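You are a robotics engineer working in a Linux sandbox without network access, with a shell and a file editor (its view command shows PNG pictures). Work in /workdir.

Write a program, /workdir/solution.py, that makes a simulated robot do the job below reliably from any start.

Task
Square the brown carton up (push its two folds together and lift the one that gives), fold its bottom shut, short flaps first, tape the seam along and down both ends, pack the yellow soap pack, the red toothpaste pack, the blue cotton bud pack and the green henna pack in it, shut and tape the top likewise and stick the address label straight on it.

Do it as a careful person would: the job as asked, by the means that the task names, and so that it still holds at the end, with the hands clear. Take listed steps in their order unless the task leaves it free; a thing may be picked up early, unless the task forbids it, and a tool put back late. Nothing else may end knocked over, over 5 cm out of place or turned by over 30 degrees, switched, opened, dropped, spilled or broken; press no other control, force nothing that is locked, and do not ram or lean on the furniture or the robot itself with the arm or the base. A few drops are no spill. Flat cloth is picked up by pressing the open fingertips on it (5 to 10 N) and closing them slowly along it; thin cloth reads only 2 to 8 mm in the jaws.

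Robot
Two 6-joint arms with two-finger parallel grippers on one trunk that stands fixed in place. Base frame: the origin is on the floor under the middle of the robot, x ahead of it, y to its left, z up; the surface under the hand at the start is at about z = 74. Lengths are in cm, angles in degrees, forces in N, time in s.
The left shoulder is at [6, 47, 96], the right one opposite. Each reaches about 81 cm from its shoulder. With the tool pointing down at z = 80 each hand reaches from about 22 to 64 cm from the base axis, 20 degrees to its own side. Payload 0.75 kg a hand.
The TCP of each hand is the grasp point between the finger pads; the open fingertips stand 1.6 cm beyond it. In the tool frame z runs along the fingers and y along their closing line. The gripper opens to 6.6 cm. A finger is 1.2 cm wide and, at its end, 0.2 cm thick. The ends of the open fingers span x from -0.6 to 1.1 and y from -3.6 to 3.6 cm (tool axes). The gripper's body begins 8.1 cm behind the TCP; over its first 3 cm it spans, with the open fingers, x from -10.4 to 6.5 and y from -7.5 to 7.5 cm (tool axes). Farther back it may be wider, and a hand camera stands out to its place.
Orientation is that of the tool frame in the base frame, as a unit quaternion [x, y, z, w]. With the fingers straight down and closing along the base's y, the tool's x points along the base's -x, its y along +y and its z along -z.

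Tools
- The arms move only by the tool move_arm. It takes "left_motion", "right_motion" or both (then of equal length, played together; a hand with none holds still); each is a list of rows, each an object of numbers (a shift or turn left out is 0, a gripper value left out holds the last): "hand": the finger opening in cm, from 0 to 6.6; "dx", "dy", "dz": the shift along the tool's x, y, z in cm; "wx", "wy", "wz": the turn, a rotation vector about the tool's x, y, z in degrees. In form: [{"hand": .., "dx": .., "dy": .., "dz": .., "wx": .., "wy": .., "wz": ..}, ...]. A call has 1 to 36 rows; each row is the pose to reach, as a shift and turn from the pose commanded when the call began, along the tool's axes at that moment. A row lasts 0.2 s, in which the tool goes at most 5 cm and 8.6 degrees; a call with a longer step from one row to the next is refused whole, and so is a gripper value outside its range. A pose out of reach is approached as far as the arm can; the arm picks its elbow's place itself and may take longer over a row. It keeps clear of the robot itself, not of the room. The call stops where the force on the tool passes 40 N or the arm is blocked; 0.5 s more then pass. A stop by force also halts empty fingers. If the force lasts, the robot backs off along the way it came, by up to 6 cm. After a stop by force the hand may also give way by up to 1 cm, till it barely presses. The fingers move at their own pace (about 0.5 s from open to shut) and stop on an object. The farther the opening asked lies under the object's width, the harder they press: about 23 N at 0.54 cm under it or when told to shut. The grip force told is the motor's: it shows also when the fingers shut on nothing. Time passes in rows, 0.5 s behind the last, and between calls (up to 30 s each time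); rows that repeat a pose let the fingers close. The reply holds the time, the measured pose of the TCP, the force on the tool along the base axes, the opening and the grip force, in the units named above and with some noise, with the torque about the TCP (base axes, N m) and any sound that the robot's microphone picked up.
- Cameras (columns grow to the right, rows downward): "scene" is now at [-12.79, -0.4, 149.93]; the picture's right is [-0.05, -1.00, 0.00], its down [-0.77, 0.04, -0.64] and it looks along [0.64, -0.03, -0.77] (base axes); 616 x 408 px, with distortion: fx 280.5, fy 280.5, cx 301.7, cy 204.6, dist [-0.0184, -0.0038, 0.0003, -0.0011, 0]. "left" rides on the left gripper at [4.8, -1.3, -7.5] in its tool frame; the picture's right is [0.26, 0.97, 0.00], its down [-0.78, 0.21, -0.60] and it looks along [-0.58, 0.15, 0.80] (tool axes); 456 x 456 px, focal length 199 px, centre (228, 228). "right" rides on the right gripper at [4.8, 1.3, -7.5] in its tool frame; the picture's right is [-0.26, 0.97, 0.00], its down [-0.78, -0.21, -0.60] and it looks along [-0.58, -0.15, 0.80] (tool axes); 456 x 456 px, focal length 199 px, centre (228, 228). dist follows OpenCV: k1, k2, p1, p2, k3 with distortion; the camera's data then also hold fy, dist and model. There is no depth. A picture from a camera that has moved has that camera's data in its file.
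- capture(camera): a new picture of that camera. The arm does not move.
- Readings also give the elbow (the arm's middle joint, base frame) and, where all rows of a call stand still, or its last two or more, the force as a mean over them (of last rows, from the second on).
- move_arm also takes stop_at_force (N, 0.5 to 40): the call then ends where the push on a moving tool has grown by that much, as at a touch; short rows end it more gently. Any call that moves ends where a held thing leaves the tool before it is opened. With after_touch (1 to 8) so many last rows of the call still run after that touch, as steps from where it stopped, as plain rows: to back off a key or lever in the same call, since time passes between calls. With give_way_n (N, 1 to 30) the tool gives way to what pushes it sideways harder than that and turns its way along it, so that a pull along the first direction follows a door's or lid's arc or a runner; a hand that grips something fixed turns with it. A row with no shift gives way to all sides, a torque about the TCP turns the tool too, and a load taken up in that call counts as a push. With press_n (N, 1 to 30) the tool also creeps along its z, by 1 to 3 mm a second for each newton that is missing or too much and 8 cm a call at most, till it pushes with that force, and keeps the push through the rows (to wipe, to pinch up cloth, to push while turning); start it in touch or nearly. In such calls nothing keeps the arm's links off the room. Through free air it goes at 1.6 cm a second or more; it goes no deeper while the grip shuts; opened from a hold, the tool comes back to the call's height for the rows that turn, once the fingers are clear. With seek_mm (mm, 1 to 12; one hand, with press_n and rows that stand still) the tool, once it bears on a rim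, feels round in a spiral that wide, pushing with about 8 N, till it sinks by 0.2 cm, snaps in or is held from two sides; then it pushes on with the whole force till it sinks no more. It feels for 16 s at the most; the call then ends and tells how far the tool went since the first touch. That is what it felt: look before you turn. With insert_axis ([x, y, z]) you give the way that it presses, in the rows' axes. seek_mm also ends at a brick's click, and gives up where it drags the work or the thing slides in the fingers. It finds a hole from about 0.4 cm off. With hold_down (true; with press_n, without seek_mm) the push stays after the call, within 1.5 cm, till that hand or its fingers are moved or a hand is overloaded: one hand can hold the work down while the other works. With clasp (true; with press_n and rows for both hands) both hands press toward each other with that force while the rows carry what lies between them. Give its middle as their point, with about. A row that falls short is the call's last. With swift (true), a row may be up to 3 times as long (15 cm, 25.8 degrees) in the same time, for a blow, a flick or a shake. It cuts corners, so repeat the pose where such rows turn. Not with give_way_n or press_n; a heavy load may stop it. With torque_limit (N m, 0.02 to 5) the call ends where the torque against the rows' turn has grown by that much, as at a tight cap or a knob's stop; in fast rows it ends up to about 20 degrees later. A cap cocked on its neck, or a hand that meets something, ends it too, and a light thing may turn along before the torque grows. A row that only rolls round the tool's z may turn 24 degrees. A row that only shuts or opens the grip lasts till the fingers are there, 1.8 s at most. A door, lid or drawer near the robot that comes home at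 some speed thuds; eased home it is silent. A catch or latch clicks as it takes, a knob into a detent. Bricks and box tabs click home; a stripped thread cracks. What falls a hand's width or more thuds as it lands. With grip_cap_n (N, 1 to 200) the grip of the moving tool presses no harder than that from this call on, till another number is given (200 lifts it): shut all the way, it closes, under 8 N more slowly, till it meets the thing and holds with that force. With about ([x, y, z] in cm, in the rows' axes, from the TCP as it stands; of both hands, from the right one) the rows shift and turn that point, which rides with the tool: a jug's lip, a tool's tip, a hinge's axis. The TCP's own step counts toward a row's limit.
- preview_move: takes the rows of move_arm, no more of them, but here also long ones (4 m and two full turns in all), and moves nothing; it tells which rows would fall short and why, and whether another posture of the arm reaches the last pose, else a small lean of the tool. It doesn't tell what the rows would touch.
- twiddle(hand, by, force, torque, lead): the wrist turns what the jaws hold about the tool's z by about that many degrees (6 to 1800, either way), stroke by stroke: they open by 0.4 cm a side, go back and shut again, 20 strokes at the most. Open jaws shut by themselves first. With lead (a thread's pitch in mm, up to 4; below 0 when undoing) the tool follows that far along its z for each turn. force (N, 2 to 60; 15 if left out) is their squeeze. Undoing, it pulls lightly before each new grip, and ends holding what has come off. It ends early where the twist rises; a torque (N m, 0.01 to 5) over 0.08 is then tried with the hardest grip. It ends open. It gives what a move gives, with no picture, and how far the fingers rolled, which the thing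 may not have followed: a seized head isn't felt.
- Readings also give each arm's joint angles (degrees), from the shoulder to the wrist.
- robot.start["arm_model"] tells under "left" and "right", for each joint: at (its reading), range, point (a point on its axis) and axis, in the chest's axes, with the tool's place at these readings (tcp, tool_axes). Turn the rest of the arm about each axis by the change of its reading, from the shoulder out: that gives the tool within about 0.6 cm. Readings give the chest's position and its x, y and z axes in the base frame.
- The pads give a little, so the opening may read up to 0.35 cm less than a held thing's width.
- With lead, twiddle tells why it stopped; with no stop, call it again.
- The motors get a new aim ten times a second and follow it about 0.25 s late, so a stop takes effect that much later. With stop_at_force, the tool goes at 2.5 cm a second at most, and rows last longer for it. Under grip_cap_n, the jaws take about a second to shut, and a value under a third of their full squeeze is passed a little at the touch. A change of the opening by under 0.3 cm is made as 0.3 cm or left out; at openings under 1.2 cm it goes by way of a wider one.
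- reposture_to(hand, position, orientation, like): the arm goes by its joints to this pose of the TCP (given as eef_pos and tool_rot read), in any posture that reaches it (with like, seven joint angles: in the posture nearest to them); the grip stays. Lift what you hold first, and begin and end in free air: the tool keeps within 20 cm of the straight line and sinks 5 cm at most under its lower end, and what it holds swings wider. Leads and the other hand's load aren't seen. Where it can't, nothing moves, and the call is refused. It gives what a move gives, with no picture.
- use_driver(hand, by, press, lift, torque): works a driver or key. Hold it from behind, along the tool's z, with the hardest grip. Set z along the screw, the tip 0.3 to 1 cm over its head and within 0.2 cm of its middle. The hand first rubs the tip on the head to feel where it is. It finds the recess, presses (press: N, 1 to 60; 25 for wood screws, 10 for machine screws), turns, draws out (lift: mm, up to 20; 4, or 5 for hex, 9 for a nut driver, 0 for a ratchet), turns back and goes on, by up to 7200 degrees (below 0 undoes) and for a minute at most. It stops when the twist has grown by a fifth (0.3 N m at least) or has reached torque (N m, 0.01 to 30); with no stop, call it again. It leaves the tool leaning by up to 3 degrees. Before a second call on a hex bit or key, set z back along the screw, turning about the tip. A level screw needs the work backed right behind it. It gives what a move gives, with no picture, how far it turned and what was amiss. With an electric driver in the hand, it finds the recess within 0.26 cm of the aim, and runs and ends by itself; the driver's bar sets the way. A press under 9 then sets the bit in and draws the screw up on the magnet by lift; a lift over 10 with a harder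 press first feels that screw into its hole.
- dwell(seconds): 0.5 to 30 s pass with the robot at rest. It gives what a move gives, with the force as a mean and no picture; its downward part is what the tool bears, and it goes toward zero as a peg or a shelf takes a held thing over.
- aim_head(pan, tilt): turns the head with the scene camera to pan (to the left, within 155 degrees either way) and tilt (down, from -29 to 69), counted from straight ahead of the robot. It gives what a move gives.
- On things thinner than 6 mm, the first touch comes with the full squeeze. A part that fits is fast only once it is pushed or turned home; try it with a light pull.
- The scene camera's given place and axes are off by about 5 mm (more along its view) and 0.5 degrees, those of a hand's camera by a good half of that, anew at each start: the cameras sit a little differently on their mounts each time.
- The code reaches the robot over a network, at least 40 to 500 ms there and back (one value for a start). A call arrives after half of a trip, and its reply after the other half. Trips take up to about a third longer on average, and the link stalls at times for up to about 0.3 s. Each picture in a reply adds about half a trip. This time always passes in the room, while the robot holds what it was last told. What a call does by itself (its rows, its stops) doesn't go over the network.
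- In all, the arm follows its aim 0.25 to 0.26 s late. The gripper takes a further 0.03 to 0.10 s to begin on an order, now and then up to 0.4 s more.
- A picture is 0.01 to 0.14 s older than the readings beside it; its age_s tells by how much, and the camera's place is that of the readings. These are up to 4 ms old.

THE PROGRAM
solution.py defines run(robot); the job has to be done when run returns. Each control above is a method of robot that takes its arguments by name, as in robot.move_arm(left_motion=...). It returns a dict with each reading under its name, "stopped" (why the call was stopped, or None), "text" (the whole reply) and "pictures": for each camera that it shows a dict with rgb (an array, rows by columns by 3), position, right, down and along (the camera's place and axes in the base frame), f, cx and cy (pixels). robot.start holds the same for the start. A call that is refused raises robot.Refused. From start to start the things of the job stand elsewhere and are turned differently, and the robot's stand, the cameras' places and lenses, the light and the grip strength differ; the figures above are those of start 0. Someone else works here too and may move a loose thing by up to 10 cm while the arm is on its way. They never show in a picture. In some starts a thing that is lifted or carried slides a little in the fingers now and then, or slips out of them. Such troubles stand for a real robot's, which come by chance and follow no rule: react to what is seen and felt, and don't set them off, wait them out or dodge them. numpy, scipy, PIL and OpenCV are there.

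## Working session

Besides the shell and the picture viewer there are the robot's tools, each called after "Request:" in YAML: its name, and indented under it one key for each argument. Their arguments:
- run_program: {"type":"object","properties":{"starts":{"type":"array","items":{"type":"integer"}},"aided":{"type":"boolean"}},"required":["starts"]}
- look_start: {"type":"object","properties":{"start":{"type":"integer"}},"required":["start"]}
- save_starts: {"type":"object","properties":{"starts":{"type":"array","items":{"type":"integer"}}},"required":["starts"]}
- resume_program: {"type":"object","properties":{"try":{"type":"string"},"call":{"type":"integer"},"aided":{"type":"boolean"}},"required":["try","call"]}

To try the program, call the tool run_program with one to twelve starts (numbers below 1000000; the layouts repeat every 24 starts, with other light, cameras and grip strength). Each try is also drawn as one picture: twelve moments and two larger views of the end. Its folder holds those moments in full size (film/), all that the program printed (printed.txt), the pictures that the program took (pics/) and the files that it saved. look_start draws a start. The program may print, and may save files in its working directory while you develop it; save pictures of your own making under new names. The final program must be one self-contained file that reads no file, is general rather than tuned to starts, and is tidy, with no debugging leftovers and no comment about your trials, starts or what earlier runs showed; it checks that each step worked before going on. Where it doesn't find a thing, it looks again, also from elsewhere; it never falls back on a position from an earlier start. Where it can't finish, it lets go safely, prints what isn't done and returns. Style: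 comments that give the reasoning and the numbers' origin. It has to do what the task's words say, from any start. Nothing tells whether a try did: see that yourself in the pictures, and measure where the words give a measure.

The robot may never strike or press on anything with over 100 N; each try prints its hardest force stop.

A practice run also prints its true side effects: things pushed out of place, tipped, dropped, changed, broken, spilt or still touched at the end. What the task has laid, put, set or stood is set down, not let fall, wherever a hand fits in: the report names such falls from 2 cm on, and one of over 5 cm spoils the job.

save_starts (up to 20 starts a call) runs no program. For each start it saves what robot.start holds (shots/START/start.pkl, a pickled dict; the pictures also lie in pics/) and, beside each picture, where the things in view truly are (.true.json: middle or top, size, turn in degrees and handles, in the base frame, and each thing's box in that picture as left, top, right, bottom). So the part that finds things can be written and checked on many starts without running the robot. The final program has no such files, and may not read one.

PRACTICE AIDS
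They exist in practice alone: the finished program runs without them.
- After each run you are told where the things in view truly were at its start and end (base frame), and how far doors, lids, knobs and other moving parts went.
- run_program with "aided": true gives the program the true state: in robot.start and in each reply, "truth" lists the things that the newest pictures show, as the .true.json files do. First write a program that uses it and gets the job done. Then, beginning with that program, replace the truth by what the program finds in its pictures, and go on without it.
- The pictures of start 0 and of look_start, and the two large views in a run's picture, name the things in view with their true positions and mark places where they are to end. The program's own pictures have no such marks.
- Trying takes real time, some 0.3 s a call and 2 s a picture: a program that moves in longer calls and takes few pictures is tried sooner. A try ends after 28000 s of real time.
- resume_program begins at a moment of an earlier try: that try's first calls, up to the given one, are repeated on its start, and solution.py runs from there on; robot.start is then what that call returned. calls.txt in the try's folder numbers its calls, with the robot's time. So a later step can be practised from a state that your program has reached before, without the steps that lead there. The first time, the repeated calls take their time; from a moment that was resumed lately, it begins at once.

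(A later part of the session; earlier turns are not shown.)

```bash
cd /workdir; cat src/core.py src/model.py
```

```text
import math
import numpy as np
import cv2
from scipy.spatial.transform import Rotation as Rot
from scipy.optimize import least_squares

UP = np.array([0.0, 0.0, 1.0])
SHOULDER = {"left": np.array([6.0, 47.0, 96.0]), "right": np.array([6.0, -47.0, 96.0])}
SIDE = {"left": 1.0, "right": -1.0}


def vec(*a):
    return np.array(a, float)


def unit(v):
    v = np.asarray(v, float)
    return v / np.linalg.norm(v)


def sin(deg):
    return math.sin(math.radians(deg))


def cos(deg):
    return math.cos(math.radians(deg))


def wrap(deg, period=360):
    return (deg + period / 2) % period - period / 2


def azimuth(v):
    return math.degrees(math.atan2(v[1], v[0]))


def level(v):
    return v * vec(1, 1, 0)


def turn(axis, deg):
    return Rot.from_rotvec(unit(axis) * math.radians(deg)).as_matrix()


def heading(deg):
    return vec(math.cos(math.radians(deg)), math.sin(math.radians(deg)), 0)


def frame_zy(z, y):
    """Tool axes with the fingers along z and their closing line as near y as can be."""
    z = unit(z)
    y = unit(np.asarray(y, float) - z * np.dot(y, z))
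    return np.column_stack([np.cross(y, z), y, z])


def aim(toward, dip, roll=0.0):
    """Tool axes: fingers toward the azimuth, dip degrees under the level, closing level at roll 0
    (the hand's camera is then under the fingers)."""
    h = heading(toward)
    z = h * math.cos(math.radians(dip)) - UP * math.sin(math.radians(dip))
    return frame_zy(z, np.cross(UP, h)) @ turn([0, 0, 1], roll)


def angle_between(Ra, Rb):
    return math.degrees(Rot.from_matrix(Ra.T @ Rb).magnitude())


# Link lengths and joint ranges as in robot.start["arm_model"]; the wrist's three axes meet.
UPPER, FORE, HAND, CRANK = 30.58, 30.0, 20.0, 11.23
JOINT_LO = vec(-175, -104, 2, -175, -105, -175)
JOINT_HI = vec(175, 70, 178, 175, 126, 175)


def arm_postures(side, p, R):
    """Joint angles (wrist plain, wrist flipped) that give the pose, and the reach to spare in cm."""
    w = p - HAND * R[:, 2] - SHOULDER[side]
    az = math.degrees(math.atan2(w[1], w[0]))
    d = np.linalg.norm(w)
    spare = UPPER + FORE - d
    d = min(d, UPPER + FORE - 1e-6)
    bend = math.degrees(math.acos(np.clip((d * d - UPPER ** 2 - FORE ** 2) / (2 * UPPER * FORE), -1, 1)))
    lead = math.degrees(math.atan2(FORE * math.sin(math.radians(bend)), UPPER + FORE * math.cos(math.radians(bend))))
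    q2 = math.degrees(math.atan2(math.hypot(w[0], w[1]), w[2])) - lead - CRANK
    q3 = bend + CRANK
    M = aim(az, q2 + q3 - 90).T @ R
    a, b, c = Rot.from_matrix(M).as_euler("ZYZ", degrees=True)
    s = -SIDE[side]
    return [vec(s * az, q2, q3, s * wrap(a + k), sign * b, s * wrap(c + k)) for k, sign in ((0, 1), (180, -1))], spare


def posture(side, p, R, near=None, margin=0.0):
    """The joint angles for a pose that lie nearest to the given ones, within the joints' ranges."""
    both, spare = arm_postures(side, p, R)
    fit = [q for q in both if (q > JOINT_LO + margin).all() and (q < JOINT_HI - margin).all()]
    if spare < min(margin, 0) or not fit:
        raise OutOfReach(f"the {side} hand can't reach {np.round(p)}")
    return fit[0] if near is None else min(fit, key=lambda q: np.abs(q - near).sum())


def leeway(side, poses):
    """For the wrist plain and flipped: the joint angles at the first pose, and how many degrees the
    joints keep from their stops on the way through all."""
    q = np.array([arm_postures(side, w[0], w[1])[0] for w in poses])
    q = np.unwrap(q, period=360, axis=0)
    return [(q[0, k], np.minimum(q[:, k] - JOINT_LO, JOINT_HI - q[:, k]).min()) for k in (0, 1)]


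def posture_for(side, poses, near):
    """The nearest posture at the first pose, unless the other leaves clearly more room for the rest."""
    posture(side, *poses[0][:2])
    return min(leeway(side, poses), key=lambda w: np.abs(w[0] - near).sum() + 100 * max(0, 12 - w[1]))[0]


class Trouble(Exception):
    """A step did not go as planned."""


class OutOfReach(Trouble):
    pass


class Arms:
    """Turns paths in the base frame into move_arm rows. The joints are soft: each trails its aim by its
    friction and sags by a slowly changing bias, a centimetre or more at the hand. The rows lead by both."""

    FRICTION = vec(0.15, 0.5, 0.45, 0.4, 0.3, 0.3)      # degrees, half the gap between coming from either side

    def __init__(self, robot):
        self.robot = robot
        self.last = robot.start
        self.cmd = {side: self.pose(side) for side in SIDE}     # where each hand is meant to be
        self.sent = dict(self.cmd)                              # what the robot was told for that
        self.bias = {side: np.zeros(6) for side in SIDE}
        self.drag = {side: np.zeros(6) for side in SIDE}        # the way each joint last turned, -1 to 1
        self.loaded = False
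        self.heard = ""

    def pose(self, side):
        return vec(*self.last[side + "_eef_pos"]), Rot.from_quat(self.last[side + "_tool_rot"]).as_matrix()

    def joints(self, side):
        return np.delete(vec(*self.last[side + "_joint angles"]), 2)

    def opening(self, side):
        return self.last[side + "_opening"]

    def angles(self, side, pose, near=None):
        return posture(side, *pose[:2], near=self.joints(side) if near is None else near, margin=-20)

    def lead(self, side, q0, q1):
        """The pose to ask for, so that the joints go from q0 to q1."""
        self.drag[side] = np.clip(self.drag[side] + (q1 - q0) / 0.15, -1, 1)
        return arm_chain(side, q1 - self.bias[side] + self.FRICTION * self.drag[side])[:2]

    def trim(self, side):
        """Learns the bias from a hand that hangs free."""
        off = self.angles(side, self.pose(side)) - self.angles(side, self.cmd[side])
        asked = self.angles(side, self.cmd[side]) + self.FRICTION * self.drag[side] - self.angles(side, self.sent[side])
        self.bias[side] = np.clip(asked + off, -4, 4)

    def play(self, paths, **options):
        """paths: {side: [(p, R, opening), ...]}, one entry a row. Returns why it stopped, or None."""
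        n = max(len(path) for path in paths.values())
        paths = {side: path + path[-1:] * (n - len(path)) for side, path in paths.items()}
        done = min(n, 36)
        motions, ends = {}, {}
        for side, path in paths.items():
            p0, R0 = self.sent[side]
            q = self.angles(side, self.cmd[side])
            motions[side + "_motion"] = rows = []
            for row in path[:done]:
                q, before = self.angles(side, row, q), q
                p, R = ends[side] = self.lead(side, before, q)
                shift, swing = R0.T @ (p - p0), Rot.from_matrix(R0.T @ R).as_rotvec(degrees=True)
                rows.append(dict(zip(("dx", "dy", "dz", "wx", "wy", "wz"), map(float, (*shift, *swing)))))
                if row[2] is not None:
                    rows[-1]["hand"] = float(row[2])
        self.last = self.robot.move_arm(**motions, **options)
        self.heard += str(self.last.get("heard", ""))
        why = self.last["stopped"] or next((key for key in self.last if "out of reach" in key), None)
        for side, path in paths.items():
            self.cmd[side], self.sent[side] = (self.pose(side),) * 2 if why else (path[done - 1][:2], ends[side])
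        if why and "left the tool" in why and not self.loaded:
            # Card that slides off the fingers is told as a lost load. Go on from the nearest row.
            done = 1 + min(range(done), key=lambda k: sum(
                np.linalg.norm(path[k][0] - self.cmd[side][0]) + angle_between(path[k][1], self.cmd[side][1]) / 5
                for side, path in paths.items()))
            why = self.go(step=1.5, swing=3, options=options, **{side: path[done - 1] for side, path in paths.items()})
        if why or done == n:
            return why
        return self.play({side: path[done:] for side, path in paths.items()}, **options)

    def travel(self, then={}, **goals):
        """Through free air by the joints, so that the wrist never has to spin round a straight line.
        then: the poses that are to follow; the wrist arrives in the posture that can go through them."""
        ways = {}
        for side, (p, R, *grip) in goals.items():
            q0 = self.angles(side, self.cmd[side])
            q1 = posture_for(side, [(p, R)] + then.get(side, []), q0)
            fine = [arm_chain(side, q0 + (q1 - q0) * k)[:2] for k in np.linspace(0, 1, 21)]
            n = 20 * max(max(np.linalg.norm(a[0] - b[0]) / 3.5, angle_between(a[1], b[1]) / 7) for a, b in zip(fine, fine[1:]))
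            n = max(1, math.ceil(max(n, np.abs(q1 - q0).max() / 12)))
            # The first row is short, as it also takes up the change of lead.
            ways[side] = [(q0 + (q1 - q0) * i / n, grip[0] if grip else None) for i in (0.2, *range(1, n + 1))]
        rows = lambda side, way: [(*arm_chain(side, q)[:2], grip) for q, grip in way]
        straight = lambda step: abs(step[0][4]) < 14
        while any(ways.values()):
            # Rows can't lead through a straight wrist, where two of its axes fall together.
            bent = {side: next((i for i, step in enumerate(way) if straight(step)), len(way)) for side, way in ways.items()}
            if any(bent.values()):
                why = self.play({side: rows(side, ways[side][:n]) for side, n in bent.items() if n})
                if why:
                    return why
            for side, n in bent.items():
                way = ways[side]
                if n < len(way):
                    n = next((i for i in range(n, len(way)) if not straight(way[i]) or i > n + 5), len(way) - 1)
                    self.repost(side, way[n][0])
                ways[side] = way[n + 1:]
        for side in goals:
            self.trim(side)
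        return None

    def repost(self, side, q):
        p, R = self.lead(side, self.joints(side), q)
        self.last = self.robot.reposture_to(hand=side, position=p.tolist(), like=np.insert(q, 2, 0).tolist(),
                                            orientation=Rot.from_matrix(R).as_quat().tolist())
        self.cmd[side], self.sent[side] = arm_chain(side, q)[:2], (p, R)

    def go(self, step=3.0, swing=6.5, hold=0, options={}, **goals):
        """Straight moves through the waypoints (p, R[, opening]) of each hand, in step with each other."""
        goals = {side: goal if isinstance(goal, list) else [goal] for side, goal in goals.items()}
        paths = {side: [] for side in goals}
        at = {side: self.cmd[side] for side in goals}
        for k in range(max(len(goal) for goal in goals.values())):
            leg = {side: (*goal[min(k, len(goal) - 1)], None)[:3] for side, goal in goals.items()}
            n = max(1, math.ceil(max(max(np.linalg.norm(p - at[side][0]) / step, angle_between(at[side][1], R) / swing)
                                     for side, (p, R, _) in leg.items())))
            for side, (p, R, grip) in leg.items():
                p0, R0 = at[side]
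                w = Rot.from_matrix(R0.T @ R).as_rotvec()
                # A long first row is split, as it also takes up the change of lead.
                split = [0.2] if k == 0 and step > 1.5 else []
                paths[side] += [(p0 + (p - p0) * i / n, R0 @ Rot.from_rotvec(w * i / n).as_matrix(), grip)
                                for i in (*split, *range(1, n + 1))]
                at[side] = (p, R)
        return self.play({side: path + path[-1:] * hold for side, path in paths.items()}, **options)

    def wait(self, seconds):
        self.last = self.robot.dwell(seconds=seconds)

    def picture(self, camera):
        return self.robot.capture(camera=camera)["pictures"][camera]


def arm_chain(side, q):
    """The TCP's pose at these joint angles, and each joint's (point, axis)."""
    s = -SIDE[side]
    az = s * q[0]
    h, across = heading(az), heading(az + 90)
    lean = math.radians(q[1] + CRANK)
    elbow = SHOULDER[side] + UPPER * (h * math.sin(lean) + UP * math.cos(lean))
    R3 = aim(az, q[1] + q[2] - 90)
    wrist = elbow + FORE * R3[:, 2]
    R4 = R3 @ turn([0, 0, 1], s * q[3])
    R = R4 @ turn([0, 1, 0], q[4]) @ turn([0, 0, 1], s * q[5])
    joints = [(SHOULDER[side], s * UP), (SHOULDER[side], across), (elbow, across),
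              (wrist, s * R3[:, 2]), (wrist, R4[:, 1]), (wrist, s * R[:, 2])]
    return wrist + HAND * R[:, 2], R, joints


def jacobian(side, q):
    """TCP shift (cm) and turn (rad) for a radian of each joint."""
    p, _, joints = arm_chain(side, q)
    return np.array([np.r_[np.cross(a, p - o), a] for o, a in joints]).T


# ---------------------------------------------------------------- the carton

TABLE = 74.0
CARD = 0.35                          # the card's thickness; the creases lie on its inner face
LENGTH, WIDTH = 22.0, 15.0           # inside
RIM_LONG, RIM_SHORT = 4.8, 4.42      # from the walls' middle to the creases of the long and short flaps
FLAP_LONG, FLAP_SHORT = 7.5, 7.2
LYING, INVERTED, UPRIGHT = "lying", "bottom up", "upright"


class Carton:
    """Where the carton is and how it is folded. u runs along its long walls, n to the left of that.
    corner: the angle between its walls. flaps: the upper near, far, left and right flap, in degrees
    inward from straight up. Lying, x and y are the middle of the wall on the table."""

    def __init__(self, stance, x, y, yaw, corner=90.0, flaps=(0, 0, 0, 0)):
        self.stance, self.x, self.y, self.yaw, self.corner, self.flaps = stance, x, y, yaw, corner, tuple(flaps)
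        self.u, self.n = heading(yaw), heading(yaw + 90)
        if stance == LYING:
            self.rise = self.u * cos(corner) + UP * sin(corner)
            self.centre = vec(x, y, TABLE + CARD) + WIDTH / 2 * self.rise
        else:
            self.centre = vec(x, y, TABLE + RIM_LONG + (FLAP_LONG if stance == INVERTED else 0.25))
        self.top = self.centre + (RIM_LONG + CARD) * UP

    def but(self, **changes):
        fields = dict(stance=self.stance, x=self.x, y=self.y, yaw=self.yaw, corner=self.corner, flaps=self.flaps)
        return Carton(**{**fields, **changes})

    def between(self, other, k):
        return self.but(**{f: getattr(self, f) + k * (getattr(other, f) - getattr(self, f)) for f in ("x", "y", "yaw")})

    def near(self, other, cm, degrees):
        return math.hypot(self.x - other.x, self.y - other.y) < cm and abs(self.yaw - other.yaw) < degrees

    def on_flap(self, which, angle, radius):
        """A point on the outer face of an upper flap at that angle, and the face's normal."""
        inward = (self.u, -self.u, -self.n, self.n)[which]
        half, rim = (LENGTH / 2, RIM_SHORT) if which in (NEAR, FAR) else (WIDTH / 2, RIM_LONG)
        normal = UP * sin(angle) - inward * cos(angle)
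        along = UP * cos(angle) + inward * sin(angle)
        return self.centre - half * inward + rim * UP + radius * along + CARD * normal, normal

    def panels(self):
        """Walls and flaps as rows of (corner, edge, edge, thickness), all in the base frame."""
        if self.stance == LYING:
            across, up = self.rise, -self.n
            lower = (0, 0, 0, 0)
            outward = (turn(self.n, -self.corner) @ UP, UP)
        else:
            across, up = heading(self.yaw + self.corner), UP
            lower = (0, 0, 0, 0) if self.stance == INVERTED else (90, 90, 90, 90)
            outward = (heading(self.yaw + self.corner + 90), self.n)
        walls = ((-LENGTH / 2 * self.u, WIDTH * across, outward[0], RIM_SHORT, FLAP_SHORT),
                 (LENGTH / 2 * self.u, WIDTH * across, -outward[0], RIM_SHORT, FLAP_SHORT),
                 (WIDTH / 2 * across, LENGTH * self.u, outward[1], RIM_LONG, FLAP_LONG),
                 (-WIDTH / 2 * across, LENGTH * self.u, -outward[1], RIM_LONG, FLAP_LONG))
        rows = []
        for k, (middle, run, out, rim, flap) in enumerate(walls):
            middle = self.centre + middle
            rows.append((middle - run / 2 - rim * up, run, 2 * rim * up, CARD * out))
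            # The slots between the flaps take 0.27 cm off each of their sides.
            run = run - 0.54 * unit(run)
            for way, angle in ((up, self.flaps[k]), (-up, lower[k])):
                rows.append((middle - run / 2 + rim * way, run, flap * (way * cos(angle) - out * sin(angle)),
                             CARD * (out * cos(angle) + way * sin(angle))))
        return np.array(rows)


NEAR, FAR, LEFT, RIGHT = range(4)
```

```bash
cd /workdir; sed -n 1,330p src/job.py
```

```text
# ---------------------------------------------------------------- the job

TIP = vec(0.25, 0, 1.6)              # the middle of the fingers' ends, in the tool frame
NO_FORCE = vec(0, 0, 0)
STIFFNESS = vec(50, 260, 230, 60, 150, 10)      # of the joints in N m/rad, from their lag under known loads
PARK = {side: (vec(40, 46 * SIDE[side], 104), aim(0, 65)) for side in SIDE}    # clear of the scene camera's view
PACKS = {"soap": (8.5, 5.2, 3.2), "toothpaste": (13.5, 3.8, 3.2), "cotton buds": (8.0, 5.0, 3.6), "henna": (10.0, 5.0, 3.4)}
# The tape gun's frame, as it lies: x from the handle to the nose, y toward the roll, z up.
ROLLER = vec(13.85, -4.75, 0)
GUN_GRIP = vec(-4.5, -1.8, -0.3)
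END = LENGTH / 2 + CARD + 1.5        # from the carton's middle to the roller's on an end wall
OWN_FLAP = {"left": LEFT, "right": RIGHT}


def crease_torque(angle, rest):
    """N cm that bend a long flap from its rest to that angle: friction, then a spring that yields after 27 degrees."""
    return 6 + 1.2 * min(angle - rest, 0.28 * angle + 19.4)


def together(steps):
    """A list of {side: pose} as {side: list of poses}."""
    return {side: [step[side] for step in steps] for side in steps[0]}


def within_reach(side, points, R, axis, most=45, spare=3.0):
    """R turned about the axis by the least angle that brings all fingertip points well within reach."""
    def to_spare(deg):
        Q = turn(axis, deg) @ R
        return min(arm_postures(side, p - Q @ TIP, Q)[1] for p in points)
    angles = sorted(range(-most, most + 1), key=abs)
    return turn(axis, next((a for a in angles if to_spare(a) >= spare), None) or
                (0 if to_spare(0) >= spare else max(angles, key=to_spare))) @ R


def gun_axes(along, pitch):
    """The gun's axes when it is drawn toward that azimuth, its handle raised by pitch ahead of the roller."""
    d = heading(along)
    x, y = -cos(pitch) * d - sin(pitch) * UP, -sin(pitch) * d + cos(pitch) * UP
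    return np.column_stack([x, y, np.cross(x, y)])


class Job:
    def __init__(self, robot):
        self.robot = robot
        self.arms = Arms(robot)
        self.eyes = Eyes(self.arms)
        self.box = None

    # ------------------------------------------------------------ moving

    def touch(self, side, point, R, force=NO_FORCE, grip=None, at=TIP):
        """The command that puts a point of the hand there and lets it push with that force. The force
        readings are mostly friction, but the joints are springs, so a force is a known lead of the command."""
        q = posture(side, point - R @ at, R, near=self.arms.joints(side), margin=-10)
        J = jacobian(side, q)
        torque = (J[:3].T @ force + J[3:].T @ np.cross(R @ at, force)) / 100
        return (*arm_chain(side, q + np.degrees(torque / STIFFNESS))[:2], grip)

    def where(self, side, at=TIP):
        p, R = self.arms.pose(side)
        return p + R @ at

    def go(self, **how):
        why = self.arms.go(**how)
        if why:
            raise Trouble(why)

    def travel(self, **how):
        why = self.arms.travel(**how)
        if why:
            raise Trouble(why)

    def shifted(self, side, by, grip=None):
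        return self.arms.cmd[side][0] + by, self.arms.cmd[side][1], grip

    def off(self, side, *moves, grip=None):
        """Waypoints that ease a pressing hand back to where it is, and move it on from there."""
        p, R = self.arms.pose(side)
        return [(p + by, R, grip) for by in (0, *moves)]

    def settle(self, side, within=0.15):
        """Brings a free hand the last millimetres to where it is meant to be."""
        for _ in range(2):
            if np.linalg.norm(self.arms.pose(side)[0] - self.arms.cmd[side][0]) > within:
                self.arms.trim(side)
                self.go(step=1, **{side: self.arms.cmd[side]})

    def jaws(self, side, opening, rows=3):
        self.go(step=1, hold=rows - 1, **{side: (*self.arms.cmd[side], opening)})

    def park(self, *sides):
        self.travel(**{side: PARK[side] for side in sides or SIDE})

    def look(self, expected=None):
        self.box = self.eyes.carton(expected or self.box)
        return self.box

    def attempts(self, what, done, step, tries=3):
        """Repeats a step until the picture after it shows it done."""
        for attempt in range(tries):
            if done():
                return
            try:
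                step(attempt)
            except Trouble as trouble:
                print(f"{what}: {trouble}")
                self.withdraw()
                self.look()
        if not done():
            raise Trouble(f"{what} did not work")

    def withdraw(self):
        """Lets go of the carton, backs each hand off upward and parks it."""
        for side in SIDE:
            p, R = self.arms.pose(side)
            if p[2] < 101:
                self.arms.go(step=1, hold=2, **{side: (p, R, 3 if 0.3 < self.arms.opening(side) < 3 else None)})
                back = p - 4 * R[:, 2] + 2 * UP
                self.arms.go(**{side: [(back, R), (vec(back[0], back[1] + 4 * SIDE[side], max(back[2], 101)), R)]})
            self.arms.travel(**{side: PARK[side]})

    # ------------------------------------------------------------ the steps

    def survey(self):
        self.park()
        edge, packs_side = self.eyes.survey()
        # The hands press on the carton 7.5 cm from its middle, and that point must lie over the table.
        # Nearer than 39 cm, the hand cameras would meet the robot's own platform.
        x = max(39.0, edge + 8)
        far = x - 39
        # The left hand needs 7 cm between its fold and the packs; the gun leaves little room on the right.
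        self.flat_place = Carton(LYING, max(34.0, edge + 7), min(packs_side - 18.2, 5), -90, corner=2)
        self.stand_place = Carton(INVERTED, x, -5, -90)
        # The gun reaches both end walls only with the carton to the right, its far end turned right too.
        self.tape_place = dict(x=x, y=-11 - 0.2 * far, yaw=-32 - 0.8 * far)
        # The left hand reaches down into the carton only if it stands near the middle.
        self.pack_place = dict(x=x, y=-2.5 + 0.75 * far, yaw=-20)
        # The right wrist bends far enough to lay the label only if the seam points straight ahead.
        self.label_place = dict(x=42.5, y=-8, yaw=0)
        self.box = self.eyes.flat_carton()

    def square_up(self):
        def step(attempt):
            if self.box.corner > 12:
                return self.overbend()
            if not self.box.near(self.flat_place, 1.2, 4):
                self.slide_flat()
            if self.box.corner <= 12 and self.box.near(self.flat_place, 2.5, 10):
                self.lift_fold(attempt)
        self.attempts("squaring the carton up", lambda: self.box.corner > 83, step, tries=6)

    def slide_flat(self):
        """Draws the flat carton to where the hands have room beside both its folds."""
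        def hands(box, height, force, lead=NO_FORCE):
            middle = vec(box.x, box.y, TABLE) + WIDTH / 2 * box.u
            poses = {}
            for side, s in SIDE.items():
                point = middle - s * 12 * box.u + (1.1 - 0.05 * s + height) * UP
                R = aim(box.yaw + 90 - 90 * s, dips[side])
                poses[side] = self.touch(side, point, R, lead - force * UP, 5)
            return poses
        dips = {}
        for side, s in SIDE.items():
            point = vec(self.box.x, self.box.y, TABLE + 6) + (WIDTH / 2 - s * 12) * self.box.u
            R = within_reach(side, [point], aim(self.box.yaw + 90 - 90 * s, 80), self.box.n, most=30)
            dips[side] = math.degrees(math.atan2(-R[2, 2], s * R[:, 2] @ self.box.u))
        start, goal = self.box, self.flat_place
        self.travel(**hands(start, 5, 0))
        self.go(step=0.7, **hands(start, 0, 4))
        # The drag on the table is about 1.5 N for each hand.
        lead = 1.5 * unit(level(goal.centre - start.centre))
        self.go(step=1, swing=3, **together([hands(start.between(goal, k), 0, 4, lead) for k in (0.5, 1)]))
        self.go(step=1.5, **{side: self.off(side, 9 * UP) for side in SIDE})
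        self.park()
        self.look(goal)

    def lift_fold(self, attempt):
        """Pushes the two folds together and lifts the right one. The left fingers make a ramp, the right
        ones stand nearly upright: an overhang on the left or a ramp on the right would lock the carton flat."""
        box = self.box
        u = box.u
        left_fold = vec(box.x, box.y, TABLE) - LENGTH / 2 * u
        right_fold = left_fold + (LENGTH + WIDTH) * u
        ramp = aim(box.yaw, 61 - attempt, -90)
        hook = lambda dip: aim(box.yaw + 180, dip, 90)

        def outside(height, gap=1.2, dip=76):
            return dict(left=self.touch("left", left_fold - gap * u + height * UP, aim(box.yaw, dip, -90), grip=0),
                        right=self.touch("right", right_fold + 1.2 * u + height * UP, hook(76), grip=0))
        self.travel(**outside(5))
        self.go(step=0.7, **outside(0.1))
        # Only at the fold is there room to lean the left hand toward the packs.
        self.go(step=0.7, left=[outside(0.1, 0.2, 70)["left"], outside(0, 0.2, 61 - attempt)["left"]])
        stop, fold = left_fold - 0.2 * u, right_fold + 0.2 * u
        stop[2], fold[2] = self.where("left")[2], self.where("right")[2]
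        harder = 1 + 0.1 * attempt
        self.go(step=0.6, left=[self.touch("left", stop, ramp, f * harder * u - 5 * UP) for f in (3, 13)],
                right=[self.touch("right", fold, hook(76), -f * harder * u + up * UP) for f, up in ((3, 0), (13, 3))])
        stop, fold = self.where("left"), self.where("right")
        # The push that the creases need falls fast as the carton opens.
        for angle, push, dip in ((6, 13, 76), (10, 11, 74), (16, 7, 72), (25, 4, 70), (40, 3, 70), (60, 2, 70), (74, 2, 70)):
            point = (fold + WIDTH * ((cos(angle) - 1) * u + (sin(angle) - sin(2)) * UP)
                     - 1.5 * np.clip((angle - 25) / 35, 0, 1) * UP)
            self.go(step=1, swing=5, left=self.touch("left", stop, ramp, harder * push * u - 4 * UP),
                    right=self.touch("right", point, hook(dip), -harder * push * u + (4 if angle < 45 else 1) * UP))
        self.jaws("right", 0, 10)
        self.go(step=1, right=self.shifted("right", 9 * u))
        self.go(step=2, left=self.off("left", -2 * u + 3 * UP, -4 * u + 14 * UP),
                right=[self.shifted("right", 2 * u + UP), self.shifted("right", 3 * u + 8 * UP)])
        self.park()
        self.look(box.but(corner=27))

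    def overbend(self):
        """The creases spring back by about 44 degrees, so the carton is bent on to their stop at 135.
        The raised fold rides between the open right fingers, and the left ones keep the carton from sliding."""
        box = self.box
        u = box.u
        foot = vec(box.x, box.y, TABLE + CARD) - LENGTH / 2 * u
        room = np.clip(foot[1] - 1.5, 0, 11)

        def fold(angle, shift):
            return (foot + (LENGTH + shift) * u + WIDTH * (cos(angle) * u + sin(angle) * UP)
                    + CARD * (UP + math.tan(math.radians(min(angle, 100) / 2)) * u))

        def stop(shift, dip, gap=0.0, height=0.7, force=2):
            return self.touch("left", foot + (shift - 0.6 - gap) * u + height * UP, aim(box.yaw, dip, -90), force * u, 0)

        R = aim(box.yaw + 180, 55, 90)
        dip = np.interp(box.corner, (45, 90), (61, 45))
        beside = lambda depth: self.touch("right", fold(box.corner, 0) + depth * R[:, 2], R, grip=6)
        self.travel(then=dict(left=[stop(0, dip), stop(room, 52), stop(room, 45)]), left=stop(0, dip, 2, 12, 0), right=beside(-8))
        self.go(step=1.5, left=[stop(0, dip, 1.2, 0.8, 0), stop(0, dip, 0, 0.7, 0)], right=[beside(-2), beside(2.5)])
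        for angle, share, left_dip, dip, press in ((box.corner + 6, 0, dip, 55, 0), (45, 0.2, 61, 55, 0), (60, 0.5, 60, 55, 1),
                                                   (75, 0.8, 54, 55, 3), (90, 1, 45, 55, 5), (96, 1, 45, 55, 6),
                                                   (105, 1, 0, 55, 6), (120, 1, 0, 60, 4), (139, 1, 0, 70, 2),
                                                   (115, 1, 0, 60, 0), (90, 1, 0, 55, 0)):
            if left_dip and angle < box.corner + 6:
                continue
            if angle == 105:
                self.go(step=1.5, left=[self.shifted("left", -6 * u + 3 * UP), self.shifted("left", -12 * u + 16 * UP)])
            # With the jaws 4 cm open, the fold touches the upper finger and the wall the lower one's end.
            R = aim(box.yaw + 180, dip, 90)
            wall = max(angle, dip)
            point = (fold(angle, share * room) - 4 * cos(dip) / sin(wall) * (cos(wall) * u + sin(wall) * UP)
                     + 2 * (cos(dip) * UP - sin(dip) * u))
            force = (2 * (cos(angle) * UP - sin(angle) * u) + (1 * UP if angle < 70 else 0)
                     - press * (cos(angle) * u + sin(angle) * UP if angle < 125 else UP))
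            hands = dict(right=self.touch("right", point, R, force, 4))
            if left_dip:
                hands["left"] = stop(share * room, left_dip)
            self.go(step=1, swing=5, hold=25 if angle == 139 else 0, **hands)
        self.go(step=1.5, right=self.shifted("right", 8 * u + 6 * UP))
        self.park()
        self.look(box.but(x=box.x + room * u[0], y=box.y + room * u[1], corner=91))

    def stand_up(self):
        """Clasps the end walls and turns the carton bottom up: the two left fingers turn it, and it pivots
        on the closed right ones."""
        def step(attempt):
            start, goal = self.box, self.stand_place.but(corner=self.box.corner)

            def hands(k, force, gap=0.0, lift=0.0):
                yaw = start.yaw + k * (goal.yaw - start.yaw)
                u = heading(yaw)
                v, n = (turn(u, -90 * k) @ w for w in (heading(yaw + 90), UP))
                c = start.centre + k * (goal.centre - start.centre)
                c[2] = TABLE + (WIDTH / 2 + CARD) * cos(90 * k) + (RIM_LONG + FLAP_LONG) * sin(90 * k) + lift
                turning = np.column_stack([v, n, u]) @ turn([0, 1, 0], 20 * k)
                return dict(left=self.touch("left", c - (11.8 + gap) * u + 2 * n, turning, force * u, 6.6),
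                            right=self.touch("right", c + (11.8 + gap) * u + 2 * n, aim(yaw + 180, 30), -force * u, 0))
            # The clasp creeps about 2 cm under the carton's weight, hence the 4 cm of lift.
            way = together([hands(k, 8, lift=4) for k in np.linspace(0, 1, 10)])
            self.travel(then=way, **hands(0, 0, 3, 9))
            self.go(**hands(0, 0, 2.2))
            self.go(step=1, **hands(0, 8))
            self.go(step=1.5, swing=5, **way)
            self.go(step=0.7, **hands(1, 8))
            self.go(step=1, **hands(1, 0, 3))
            self.go(**hands(1, 0, 8, 10))
            self.park()
            self.look(goal)
        self.attempts("standing the carton up", lambda: self.box.stance == INVERTED, step)

    def straddle(self, box, side, out, height, grip, lean=0):
        """A hand pointing down over an end wall, one finger inside it and one outside. It stands left of
        the middle, so that its camera fits between the long flaps, and leans toward its own shoulder."""
        R = turn(box.u, -SIDE[side] * lean) @ frame_zy(-UP, -box.u)
        point = box.centre - SIDE[side] * (11.2 + out) * box.u + (RIM_SHORT + height) * UP + 2.4 * box.n
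        return self.touch(side, point, R, grip=grip)

    # Out from the wall and up from its rim: the inner finger sweeps the flap in and then down.
    SWEEP = ((5.5, 5), (2, 4.6), (0, 3), (-0.3, 0.5), (0, -2.2))

    def fold_bottom_short_flaps(self):
        """Pinches each short flap flat against its wall, and slides the carton to the taping place in that
        grip. The flaps then spring back to under level; any higher, the long ones would jam on their edges."""
        def step(attempt):
            start, goal = self.box, self.box.but(**self.tape_place)
            hands = lambda k, *how: {side: self.straddle(start.between(goal, k), side, *how) for side in SIDE}
            way = together([hands(k, 0, -2.2, 0.6) for k in np.linspace(0, 1, 8)])
            self.travel(then=way, **hands(0, 7, 9, 6.6))
            self.go(step=1, **together([hands(0, out, height, 6.6) for out, height in self.SWEEP]))
            self.go(hold=2, **hands(0, 0, -2.2, 0.6))
            self.go(step=1, swing=4, hold=10, **way)
            self.go(step=1.5, **together([hands(1, 0, -2.2, grip) for grip in (2, 4, 6)] + [hands(1, 0, 2.5, 6, 10)]))
            self.go(**hands(1, 1, 12, 6, 32))
            self.park()
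            self.look(goal.but(flaps=(106, 106, 0, 0)))
        self.attempts("folding the short flaps", lambda: min(self.box.flaps[:2]) > 80, step)

    def shift_to(self, place):
        """Slides the carton to that place, clasped by its long walls. The right hand is open, and its two
        fingers set the carton's direction."""
        def step(attempt):
            start, goal = self.box, self.box.but(**place)
            overhang = FLAP_LONG * sin(max(0, -min(start.flaps[2:])))
            # Low, to pass under flaps that are spread; else steep, so that the hand camera clears the gun.
            height, dip = (1.3, 28) if overhang > 2 else (0 if start.stance == INVERTED else 2.3, 40)

            def hands(k, force, gap=0.0, lift=0.0):
                box = start.between(goal, k)
                middle, out = box.centre + (height + lift) * UP, (8.25 + gap) * box.n
                return dict(left=self.touch("left", middle + out, aim(box.yaw - 60, min(dip, 33)), -force * box.n, 0),
                            right=self.touch("right", middle - out, aim(box.yaw + 90, dip), force * box.n, 6.6))
            way = together([hands(k, 8) for k in np.linspace(0, 1, 7)])
            self.travel(then=way, **hands(0, 0, 3.5 + overhang, 11 + 4 * (start.stance == INVERTED)))
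            self.go(**together([hands(0, 0, 3 + overhang), hands(0, 0, 2.5)]))
            self.go(step=1, **hands(0, 8))
```

```bash
cd /workdir; sed -n 330,650p src/job.py
```

```text
            self.go(step=1, **hands(0, 8))
            self.go(step=1.5, swing=4, **way)
            self.go(step=1, **hands(1, 0, 3))
            self.go(**together([hands(1, 0, 3 + overhang, 1), hands(1, 0, 3.5 + overhang, 12)]))
            self.park()
            self.look(goal)
        self.attempts("moving the carton", lambda: self.box.near(self.box.but(**place), 2.5, 6), step)

    def on_long_flap(self, side, angle, push=1.0, gap=0.0):
        """Closed fingers near the edge of the long flap on the hand's own side, with that share of the
        push that the crease needs."""
        box = self.box
        rest = box.flaps[OWN_FLAP[side]]
        angle = max(angle, rest)
        point, normal = box.on_flap(OWN_FLAP[side], angle, 5.8)
        R = aim(box.yaw - 90 * SIDE[side] + (25 if side == "left" else 5), np.interp(angle, (-50, 0, 90), (20, 30, 42)))
        # A fingertip is 1.7 cm wide, so its corner touches first.
        return self.touch(side, point + (gap + 0.85 * abs(R[:, 0] @ normal)) * normal, R,
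                          -push * crease_torque(angle, rest) / 5.8 * normal, 0)

    def fold_long_flaps(self, *sides):
        """Comes at the flaps from the side, under them if they are spread, and keeps them pressed flat.
        The carton slides more easily than a flap folds, so one alone needs the other hand pressing it down."""
        near = {side: self.on_long_flap(side, -90, 0, 1.2) for side in sides}
        back = lambda out, up: {side: (p + out * SIDE[side] * self.box.n + up * UP, R, 0) for side, (p, R, _) in near.items()}
        first = min(self.box.flaps[OWN_FLAP[side]] for side in sides)
        way = together([{side: self.on_long_flap(side, angle, push) for side in sides}
                        for angle, push in ((first, 1), (-35, 1), (-18, 1), (0, 1), (15, 1), (30, 1), (50, 0.9), (70, 0.7), (90, 0.9))
                        if angle >= first])
        self.travel(then=way, **back(5, 10))
        self.go(**together([back(4, 0), near]))
        self.go(step=1, **way)

    def fold_top_short_flaps(self):
        """The packs leave room to overbend the far flap only. The left hand keeps the near one down
        on the packs, which also keeps the carton still, until a long flap lies over it."""
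        box = self.box
        R = aim(box.yaw, 45)

        def on_near_flap(angle, radius, force, gap=0.0):
            point, normal = box.on_flap(NEAR, angle, radius)
            return self.touch("left", point + 2.7 * box.n + (gap + 0.85 * abs(R[:, 0] @ normal)) * normal, R, -force * normal, 0)
        far_hand = lambda *how: self.straddle(box, "right", *how, lean=12)
        self.travel(left=on_near_flap(0, 9, 0, 5), right=far_hand(6, 9, 6.6))
        self.go(left=on_near_flap(0, 5.5, 0, 2), right=far_hand(*self.SWEEP[0], 6.6))
        self.go(step=1, left=[on_near_flap(*how) for how in ((30, 5.5, 4), (60, 5.5, 4), (90, 5.2, 5), (106, 5, 22))],
                right=[far_hand(out, height, 6.6) for out, height in self.SWEEP[1:]])
        self.go(hold=30, right=far_hand(0, -2.2, 0.6))
        self.go(step=1.5, right=[far_hand(0, -2.2, grip) for grip in (2, 4, 6)] + [far_hand(0, 4, 6), far_hand(0, 10, 6)])

    def shut(self):
        """Folds the long flaps over the short ones. They spring half open again, less so after 15 s flat."""
        def step(attempt):
            box = self.box
            if box.stance == UPRIGHT and min(box.flaps[:2]) < 85:
                self.fold_top_short_flaps()
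                self.fold_long_flaps("right")
                self.go(step=1, right=self.on_long_flap("right", 90, 2.1))
                self.go(step=1.5, left=self.off("left", 2.5 * UP - 1.5 * box.u, 5 * UP - 6 * box.u, 14 * UP - 6 * box.u + 3 * box.n))
                self.fold_long_flaps("left")
            else:
                self.fold_long_flaps(*SIDE)
            self.arms.wait(12)
            self.box = box.but(flaps=(90, 90, 0, 0))
            self.go(step=1.5, **together([{side: self.on_long_flap(side, *how) for side in SIDE} for how in ((75, 0.3), (50, 0, 1.5))]))
            self.go(**{side: self.shifted(side, 5 * UP + 7 * s * box.n) for side, s in SIDE.items()})
            self.park()
            self.look(box.but(flaps=(95, 95, 54, 54)))
        self.attempts("folding the long flaps", lambda: min(self.box.flaps[2:]) > 42, step)

    def hold_flaps(self, press):
        """The left hand presses the flaps shut at the near end, one finger on each."""
        box = self.box
        hand = lambda lift, force, grip: self.touch("left", box.top - 6.5 * box.u + (0.6 + lift) * UP, aim(box.yaw, 45), -force * UP, grip)
        self.travel(left=hand(9, 0, 6))
        self.go(step=1, left=[hand(4, 0, 6), hand(2, 7, 5.5), hand(0, press, 5)])

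    # ------------------------------------------------------------ taping

    def take_gun(self):
        """Takes the handle like a pencil, close to the roll. The gun then tips in the jaws until the
        handle's end rests against the hand, which makes the hold firm."""
        for attempt in range(3):
            centre, yaw = self.eyes.gun()
            R = aim(yaw, 48, 180)
            grip = centre + turn(UP, yaw) @ GUN_GRIP
            self.travel(right=(grip + 12 * UP, R, 6))
            self.go(right=(grip + 4 * UP, R))
            centre, yaw = self.eyes.gun_close(centre, yaw)
            R = aim(yaw, 48, 180)
            grip = centre + turn(UP, yaw) @ GUN_GRIP
            self.go(step=1.5, right=(grip, R))
            self.settle("right")
            self.jaws("right", 0, 4)
            self.gun_home = centre, yaw
            self.go(step=1.5, right=(grip + 15 * UP, R))
            self.roller, self.gun_in_hand = self.eyes.held_gun()
            return

    def with_gun(self, point, axes, force=NO_FORCE):
        """The gun twists in the jaws, so that the roller gives way by 0.35 cm for each newton across the handle."""
        give = 0.35 * (force @ axes[:, 1]) * axes[:, 1]
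        return self.touch("right", point + give, axes @ self.gun_in_hand.T, force, at=self.roller)

    def put_gun_back(self):
        centre, yaw = self.gun_home
        axes = turn(UP, yaw)
        place = centre + axes @ ROLLER
        self.travel(right=self.with_gun(place + 13 * UP, axes))
        self.roller, self.gun_in_hand = self.eyes.held_gun()
        self.go(step=1.5, right=self.with_gun(place + 3 * UP, axes))
        self.arms.go(step=0.7, right=self.with_gun(place - 0.3 * UP, axes))
        self.jaws("right", 5)
        self.go(right=self.shifted("right", 9 * UP - 4 * self.arms.cmd["right"][1][:, 2]))
        self.park("right")

    def roller_at(self, along, height, pitch, force=NO_FORCE):
        """along: from the middle of the carton's top toward the robot."""
        box = self.box
        return self.with_gun(box.top - along * box.u + height * UP, gun_axes(box.yaw + 180, pitch), force)

    def tape_far_wall(self):
        """The gun leans over the roller, so that the plate behind it clears the rim. The tape takes only
        in line with the seam, and is then heard unrolling."""
        u, roller = self.box.u, self.roller_at
        self.go(step=1.5, right=[roller(-15.5, 2, 94), roller(-15.5, -1, 100)])
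        self.roller, self.gun_in_hand = self.eyes.held_gun()
        self.arms.trim("right")
        push = 5
        for aside in (0, -1.4, 2.8, -1.4):
            self.roller = self.roller - aside * self.arms.cmd["right"][1].T @ self.box.n
            self.go(step=1.5, right=roller(-14.8, -5, 111))
            self.go(step=0.7, hold=6, right=roller(-END, -5, 111, -push * u))
            self.arms.heard = ""
            self.go(step=0.5, right=roller(-END, 0, 109, -push * u))
            # Where the wall really is: the arm and the gun share the give like two springs in a row.
            lead = END - (self.arms.cmd["right"][0] + self.arms.cmd["right"][1] @ self.roller - self.box.top) @ u
            gone = END - (self.where("right", self.roller) - self.box.top) @ u
            slid = np.clip(gone - 0.31 * push * (lead - gone) / (lead - 0.31 * push), -2, 2)
            self.box = self.box.but(x=self.box.x - slid * u[0], y=self.box.y - slid * u[1])
            if "rip" in self.arms.heard:
                return
            self.go(step=1, right=roller(-14.8, -0.5, 109))
        raise Trouble("the tape does not stick to the far wall")

    def tape(self):
        """One strip: up the far wall, along the seam and down the near wall. The left hand holds the flaps
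        shut at the near end and, once the tape has passed the middle, from the side. Its fingers slip on
        card, so the carton stays put only by its friction on the table: 0.35 of the hand's press."""
        def step(attempt):
            self.shift_to(self.tape_place)
            self.shut()
            # Bottom up, the carton stands on two flaps, which sway from about 20 N on.
            press = 17 if self.box.stance == INVERTED else 22
            self.hold_flaps(press)
            self.take_gun()
            u, n, roller = self.box.u, self.box.n, self.roller_at
            side_hold = lambda aside, lift, force: self.touch("left", self.box.top + 3 * u + aside * n + (0.5 + lift) * UP,
                                                              aim(self.box.yaw - 46, 40), -force * UP, 0)
            way = [roller(-13, -5, 111), roller(0, 1, 80), roller(11, 1, 35), roller(13, -4, 25)]
            self.travel(then=dict(right=way), right=roller(-15.5, 6, 86))
            self.tape_far_wall()
            self.go(step=0.7, right=[roller(-END, 1.5, 106, -2 * u), roller(-12.4, 3, 102), roller(-10.3, 2.7, 96)])
            self.go(step=0.7, right=[roller(-9.5, 1.4, 92, -5 * UP), roller(1.5, 1.4, 80, -5 * UP - u)])
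            self.go(step=2, left=self.off("left", 2.5 * UP, 3 * UP - 3 * u + 12 * n))
            self.travel(left=side_hold(9, 3, 0))
            self.go(step=1, left=[side_hold(5.2, 1.5, 0), side_hold(5.2, 0, press - 6)])
            self.go(step=0.8, right=[roller(6, 1.4, 60, -5 * UP - u), roller(10, 1.5, 36, -5 * UP - u)])
            self.go(step=1, left=[side_hold(5.2, 1, 0), side_hold(1.5, 1, 0), side_hold(1.5, 0, press)])
            self.go(step=0.5, right=[roller(11.5, 1.5, 31, -3 * UP - u), roller(13.6, 1.2, 28), roller(13.3, 0, 26, u)])
            self.go(step=0.5, right=[roller(END, -0.5, 25, 6 * u), roller(END, -4.5, 25, 6 * u)])
            # The tape parts at the blade once the gun has drawn some 8 cm of it free.
            self.arms.go(step=1, right=[roller(14, -4, 40), roller(17, -3, 58)])
            self.arms.go(step=2, right=roller(17, 8, 60))
            self.go(step=2, left=self.off("left", 3 * UP, 7 * UP + 8 * n))
            self.park("left")
            self.travel(right=self.with_gun(self.box.top + 12 * UP - 12 * n - 4 * u, gun_axes(self.box.yaw + 180, 65)))
            self.put_gun_back()
            self.look(self.box.but(flaps=(90, 90, 90, 90)))
        self.attempts("taping", lambda: min(self.box.flaps[2:]) > 80, step, tries=1)

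    # ------------------------------------------------------------ filling

    def turn_over(self):
        """Clasps the long walls and turns the carton end over end: the right hand rolls, the left is the pivot."""
        def step(attempt):
            start, goal = self.box, Carton(UPRIGHT, **self.pack_place)

            def hands(k, force, gap=0.0, lift=0.0):
                box = start.between(goal, k)
                rolled = turn(box.n, 180 * (k - 1))
                clear = max((RIM_LONG + FLAP_LONG) * cos(180 * k), -(RIM_LONG + CARD) * cos(180 * k)) + 11.35 * sin(180 * k)
                c = vec(box.x, box.y, TABLE + clear + lift) + rolled @ UP
                return dict(left=self.touch("left", c + (8.25 + gap) * box.n, aim(box.yaw - 64, 32), -force * box.n, 0),
                            right=self.touch("right", c - (8.25 + gap) * box.n, rolled @ aim(box.yaw + 90, 28 * (2 * k - 1)),
                                             force * box.n, 6.6))
            way = together([hands(k, 10, lift=3) for k in np.linspace(0, 1, 13)])
            self.travel(then=way, **hands(0, 0, 3.5, 8))
            self.go(**hands(0, 0, 2.5))
            self.go(step=1, **hands(0, 10))
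            self.go(step=2, swing=7, **way)
            self.go(step=0.7, **hands(1, 10))
            self.go(step=1, **hands(1, 0, 3))
            self.go(**hands(1, 0, 5, 14))
            self.park()
            self.look(goal)
        self.attempts("turning the carton over", lambda: self.box.stance == UPRIGHT, step)

    def spread_long_flaps(self):
        """Bends both long flaps outward, since the hand is as wide as the carton."""
        def step(attempt):
            box = self.box

            def hands(angle, radius, gap, push=0.0):
                poses = {}
                for side, which in OWN_FLAP.items():
                    point, normal = box.on_flap(which, angle, radius)
                    force = push * crease_torque(-angle, 0) / radius
                    R = aim(box.yaw - 90 * SIDE[side], 68, 90)
                    if side == "left":
                        R = turn(box.n, -15) @ R
                    poses[side] = self.touch(side, point - (CARD + gap) * normal, R, force * normal, 0)
                return poses
            way = together([hands(*how) for how in ((0, 5, 2.8), (0, 5, 1.5, 1), (-30, 5, 0.5, 0.7), (-55, 5, 0, 0.7), (-95, 5, 0, 0.7))])
            self.travel(then=way, **hands(0, 11, 3))
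            self.go(step=1, **way)
            self.go(step=1.5, **together([hands(-70, 6, 1), hands(-50, 8, 2), hands(-15, 13, 1)]))
            self.park()
            self.look(box.but(flaps=(0, 0, -48, -48)))
        self.attempts("spreading the flaps", lambda: max(self.box.flaps[2:]) < -30, step)

    def pack(self, name, aside, floor):
        """Two packs side by side and two on top of them, all lengthwise and toward the near end, so that
        the far flap can swing down past them."""
        length, width, height = PACKS[name]
        centre, yaw = self.eyes.pack(name)
        for attempt in range(3):
            grip = centre + (height / 2 - 0.5) * UP
            R = within_reach("left", [grip + 16 * UP], aim(yaw, 82), heading(yaw + 90), most=20)
            self.travel(left=(grip + 12 * UP, R, 6.6))
            self.go(left=(grip + 4 * UP, R))
            centre, yaw = self.eyes.pack_close(name, centre, yaw)
            grip = centre + (height / 2 - 0.5) * UP
            R = turn(UP, wrap(yaw + 90 - azimuth(R[:, 1]))) @ R
            self.go(left=(grip + 3 * UP, R))
            self.settle("left")
            self.go(step=1, left=self.shifted("left", -3 * UP))
            self.jaws("left", 0, 4)
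            if abs(self.arms.opening("left") - width) < 0.45:
                break
        self.go(left=(vec(grip[0], grip[1], 94), R))
        box = self.look()
        # The hand leans toward the carton's middle, so that the outer finger's knuckle clears the wall.
        R = turn(box.u, math.copysign(10, aside)) @ turn(UP, box.yaw - yaw) @ R
        place = box.centre - 2.3 * box.u + aside * box.n + (floor + height - 0.5 - RIM_SHORT) * UP
        above = lambda z: (place - (z - place[2]) * vec(*(R[:2, 2] * 0.3), -1), R)
        self.go(left=above(94))
        self.go(step=1.5, left=above(88))
        self.settle("left")
        self.go(step=1, left=(place, R))
        self.jaws("left", width + 0.8)
        self.go(step=2, left=above(95))
        self.go(left=self.shifted("left", vec(0, 22, 3)))

    def fill(self):
        self.shift_to(self.pack_place)
        self.spread_long_flaps()
        for name, aside, floor in zip(PACKS, (2.7, -3.0, 2.9, -3.0), (0.1, 0.1, 3.3, 3.3)):
            self.park("left")
            self.pack(name, aside, floor)
        self.park("left")
        self.look()

    # ------------------------------------------------------------ the label

    def label(self):
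        """Takes the label by the end that overhangs its feeder and lays it along the seam on the right flap."""
        centre, yaw = self.eyes.label()
        along = heading(yaw)
        R = aim(yaw, 20 + 2 * np.clip(46.5 - centre[0], 0, 6), 90)
        pinch = centre - (5.7 - 1.7) * along
        q = arm_postures("right", pinch - 4 * along + 8 * UP - R @ TIP, R)[0][1]
        self.arms.repost("right", q)
        self.go(right=self.touch("right", pinch - 4 * along, R, grip=3))
        self.settle("right")
        self.go(step=1, right=self.shifted("right", 4 * along))
        self.jaws("right", 0, 4)
        self.go(step=0.7, right=[self.shifted("right", -back * along + up * UP) for back, up in ((1, 2), (3, 5), (4, 9))])
        box = self.box
        R = aim(box.yaw, 14, 90)
        place = box.top - 3.6 * box.n - 4.8 * box.u
        self.go(step=2, right=[(vec(42, -35, 98), self.arms.cmd["right"][1]), self.touch("right", place + 9 * UP + box.u, R)])
        self.go(step=0.7, right=[self.touch("right", place + up * UP + 0.15 * up * box.u, R) for up in (5, 0.7)])
        from_side = aim(box.yaw - 60, 45)
        dab = lambda along, aside, lift, force=0: self.touch("left", box.top + along * box.u + aside * box.n + lift * UP,
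                                                             from_side, -force * UP, 0)
        self.travel(left=dab(3.5, -2.6, 6))
        self.go(step=1, left=dab(3.5, -2.6, 0, 6))
        self.jaws("right", 1)
        self.go(step=0.7, right=[self.shifted("right", -4.5 * box.u), self.shifted("right", -7 * box.u + 5 * UP)])
        self.go(right=[self.shifted("right", 10 * UP), self.shifted("right", 10 * UP + vec(12, -28, 0))])
        self.go(step=1, left=dab(3.5, -2.6, 3))
        for along in (1.5, -1.5, -4.3):
            self.go(step=1.5, left=[dab(along, -3.6, 2.5), dab(along, -3.6, 0, 5), dab(along, -3.6, 2.5)])
        self.go(left=self.shifted("left", 8 * UP))
        self.park("left")
        self.look()

    def steps(self):
        return [("finding the carton", self.survey),
                ("squaring the carton up", self.square_up),
                ("standing it bottom up", self.stand_up),
                ("folding the bottom's short flaps", self.fold_bottom_short_flaps),
                ("shutting and taping the bottom", self.tape),
                ("turning it over", self.turn_over),
                ("packing", self.fill),
                ("shutting and taping the top", self.tape),
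                ("moving it for the label", lambda: self.shift_to(self.label_place)),
                ("sticking the label on", self.label)]
```

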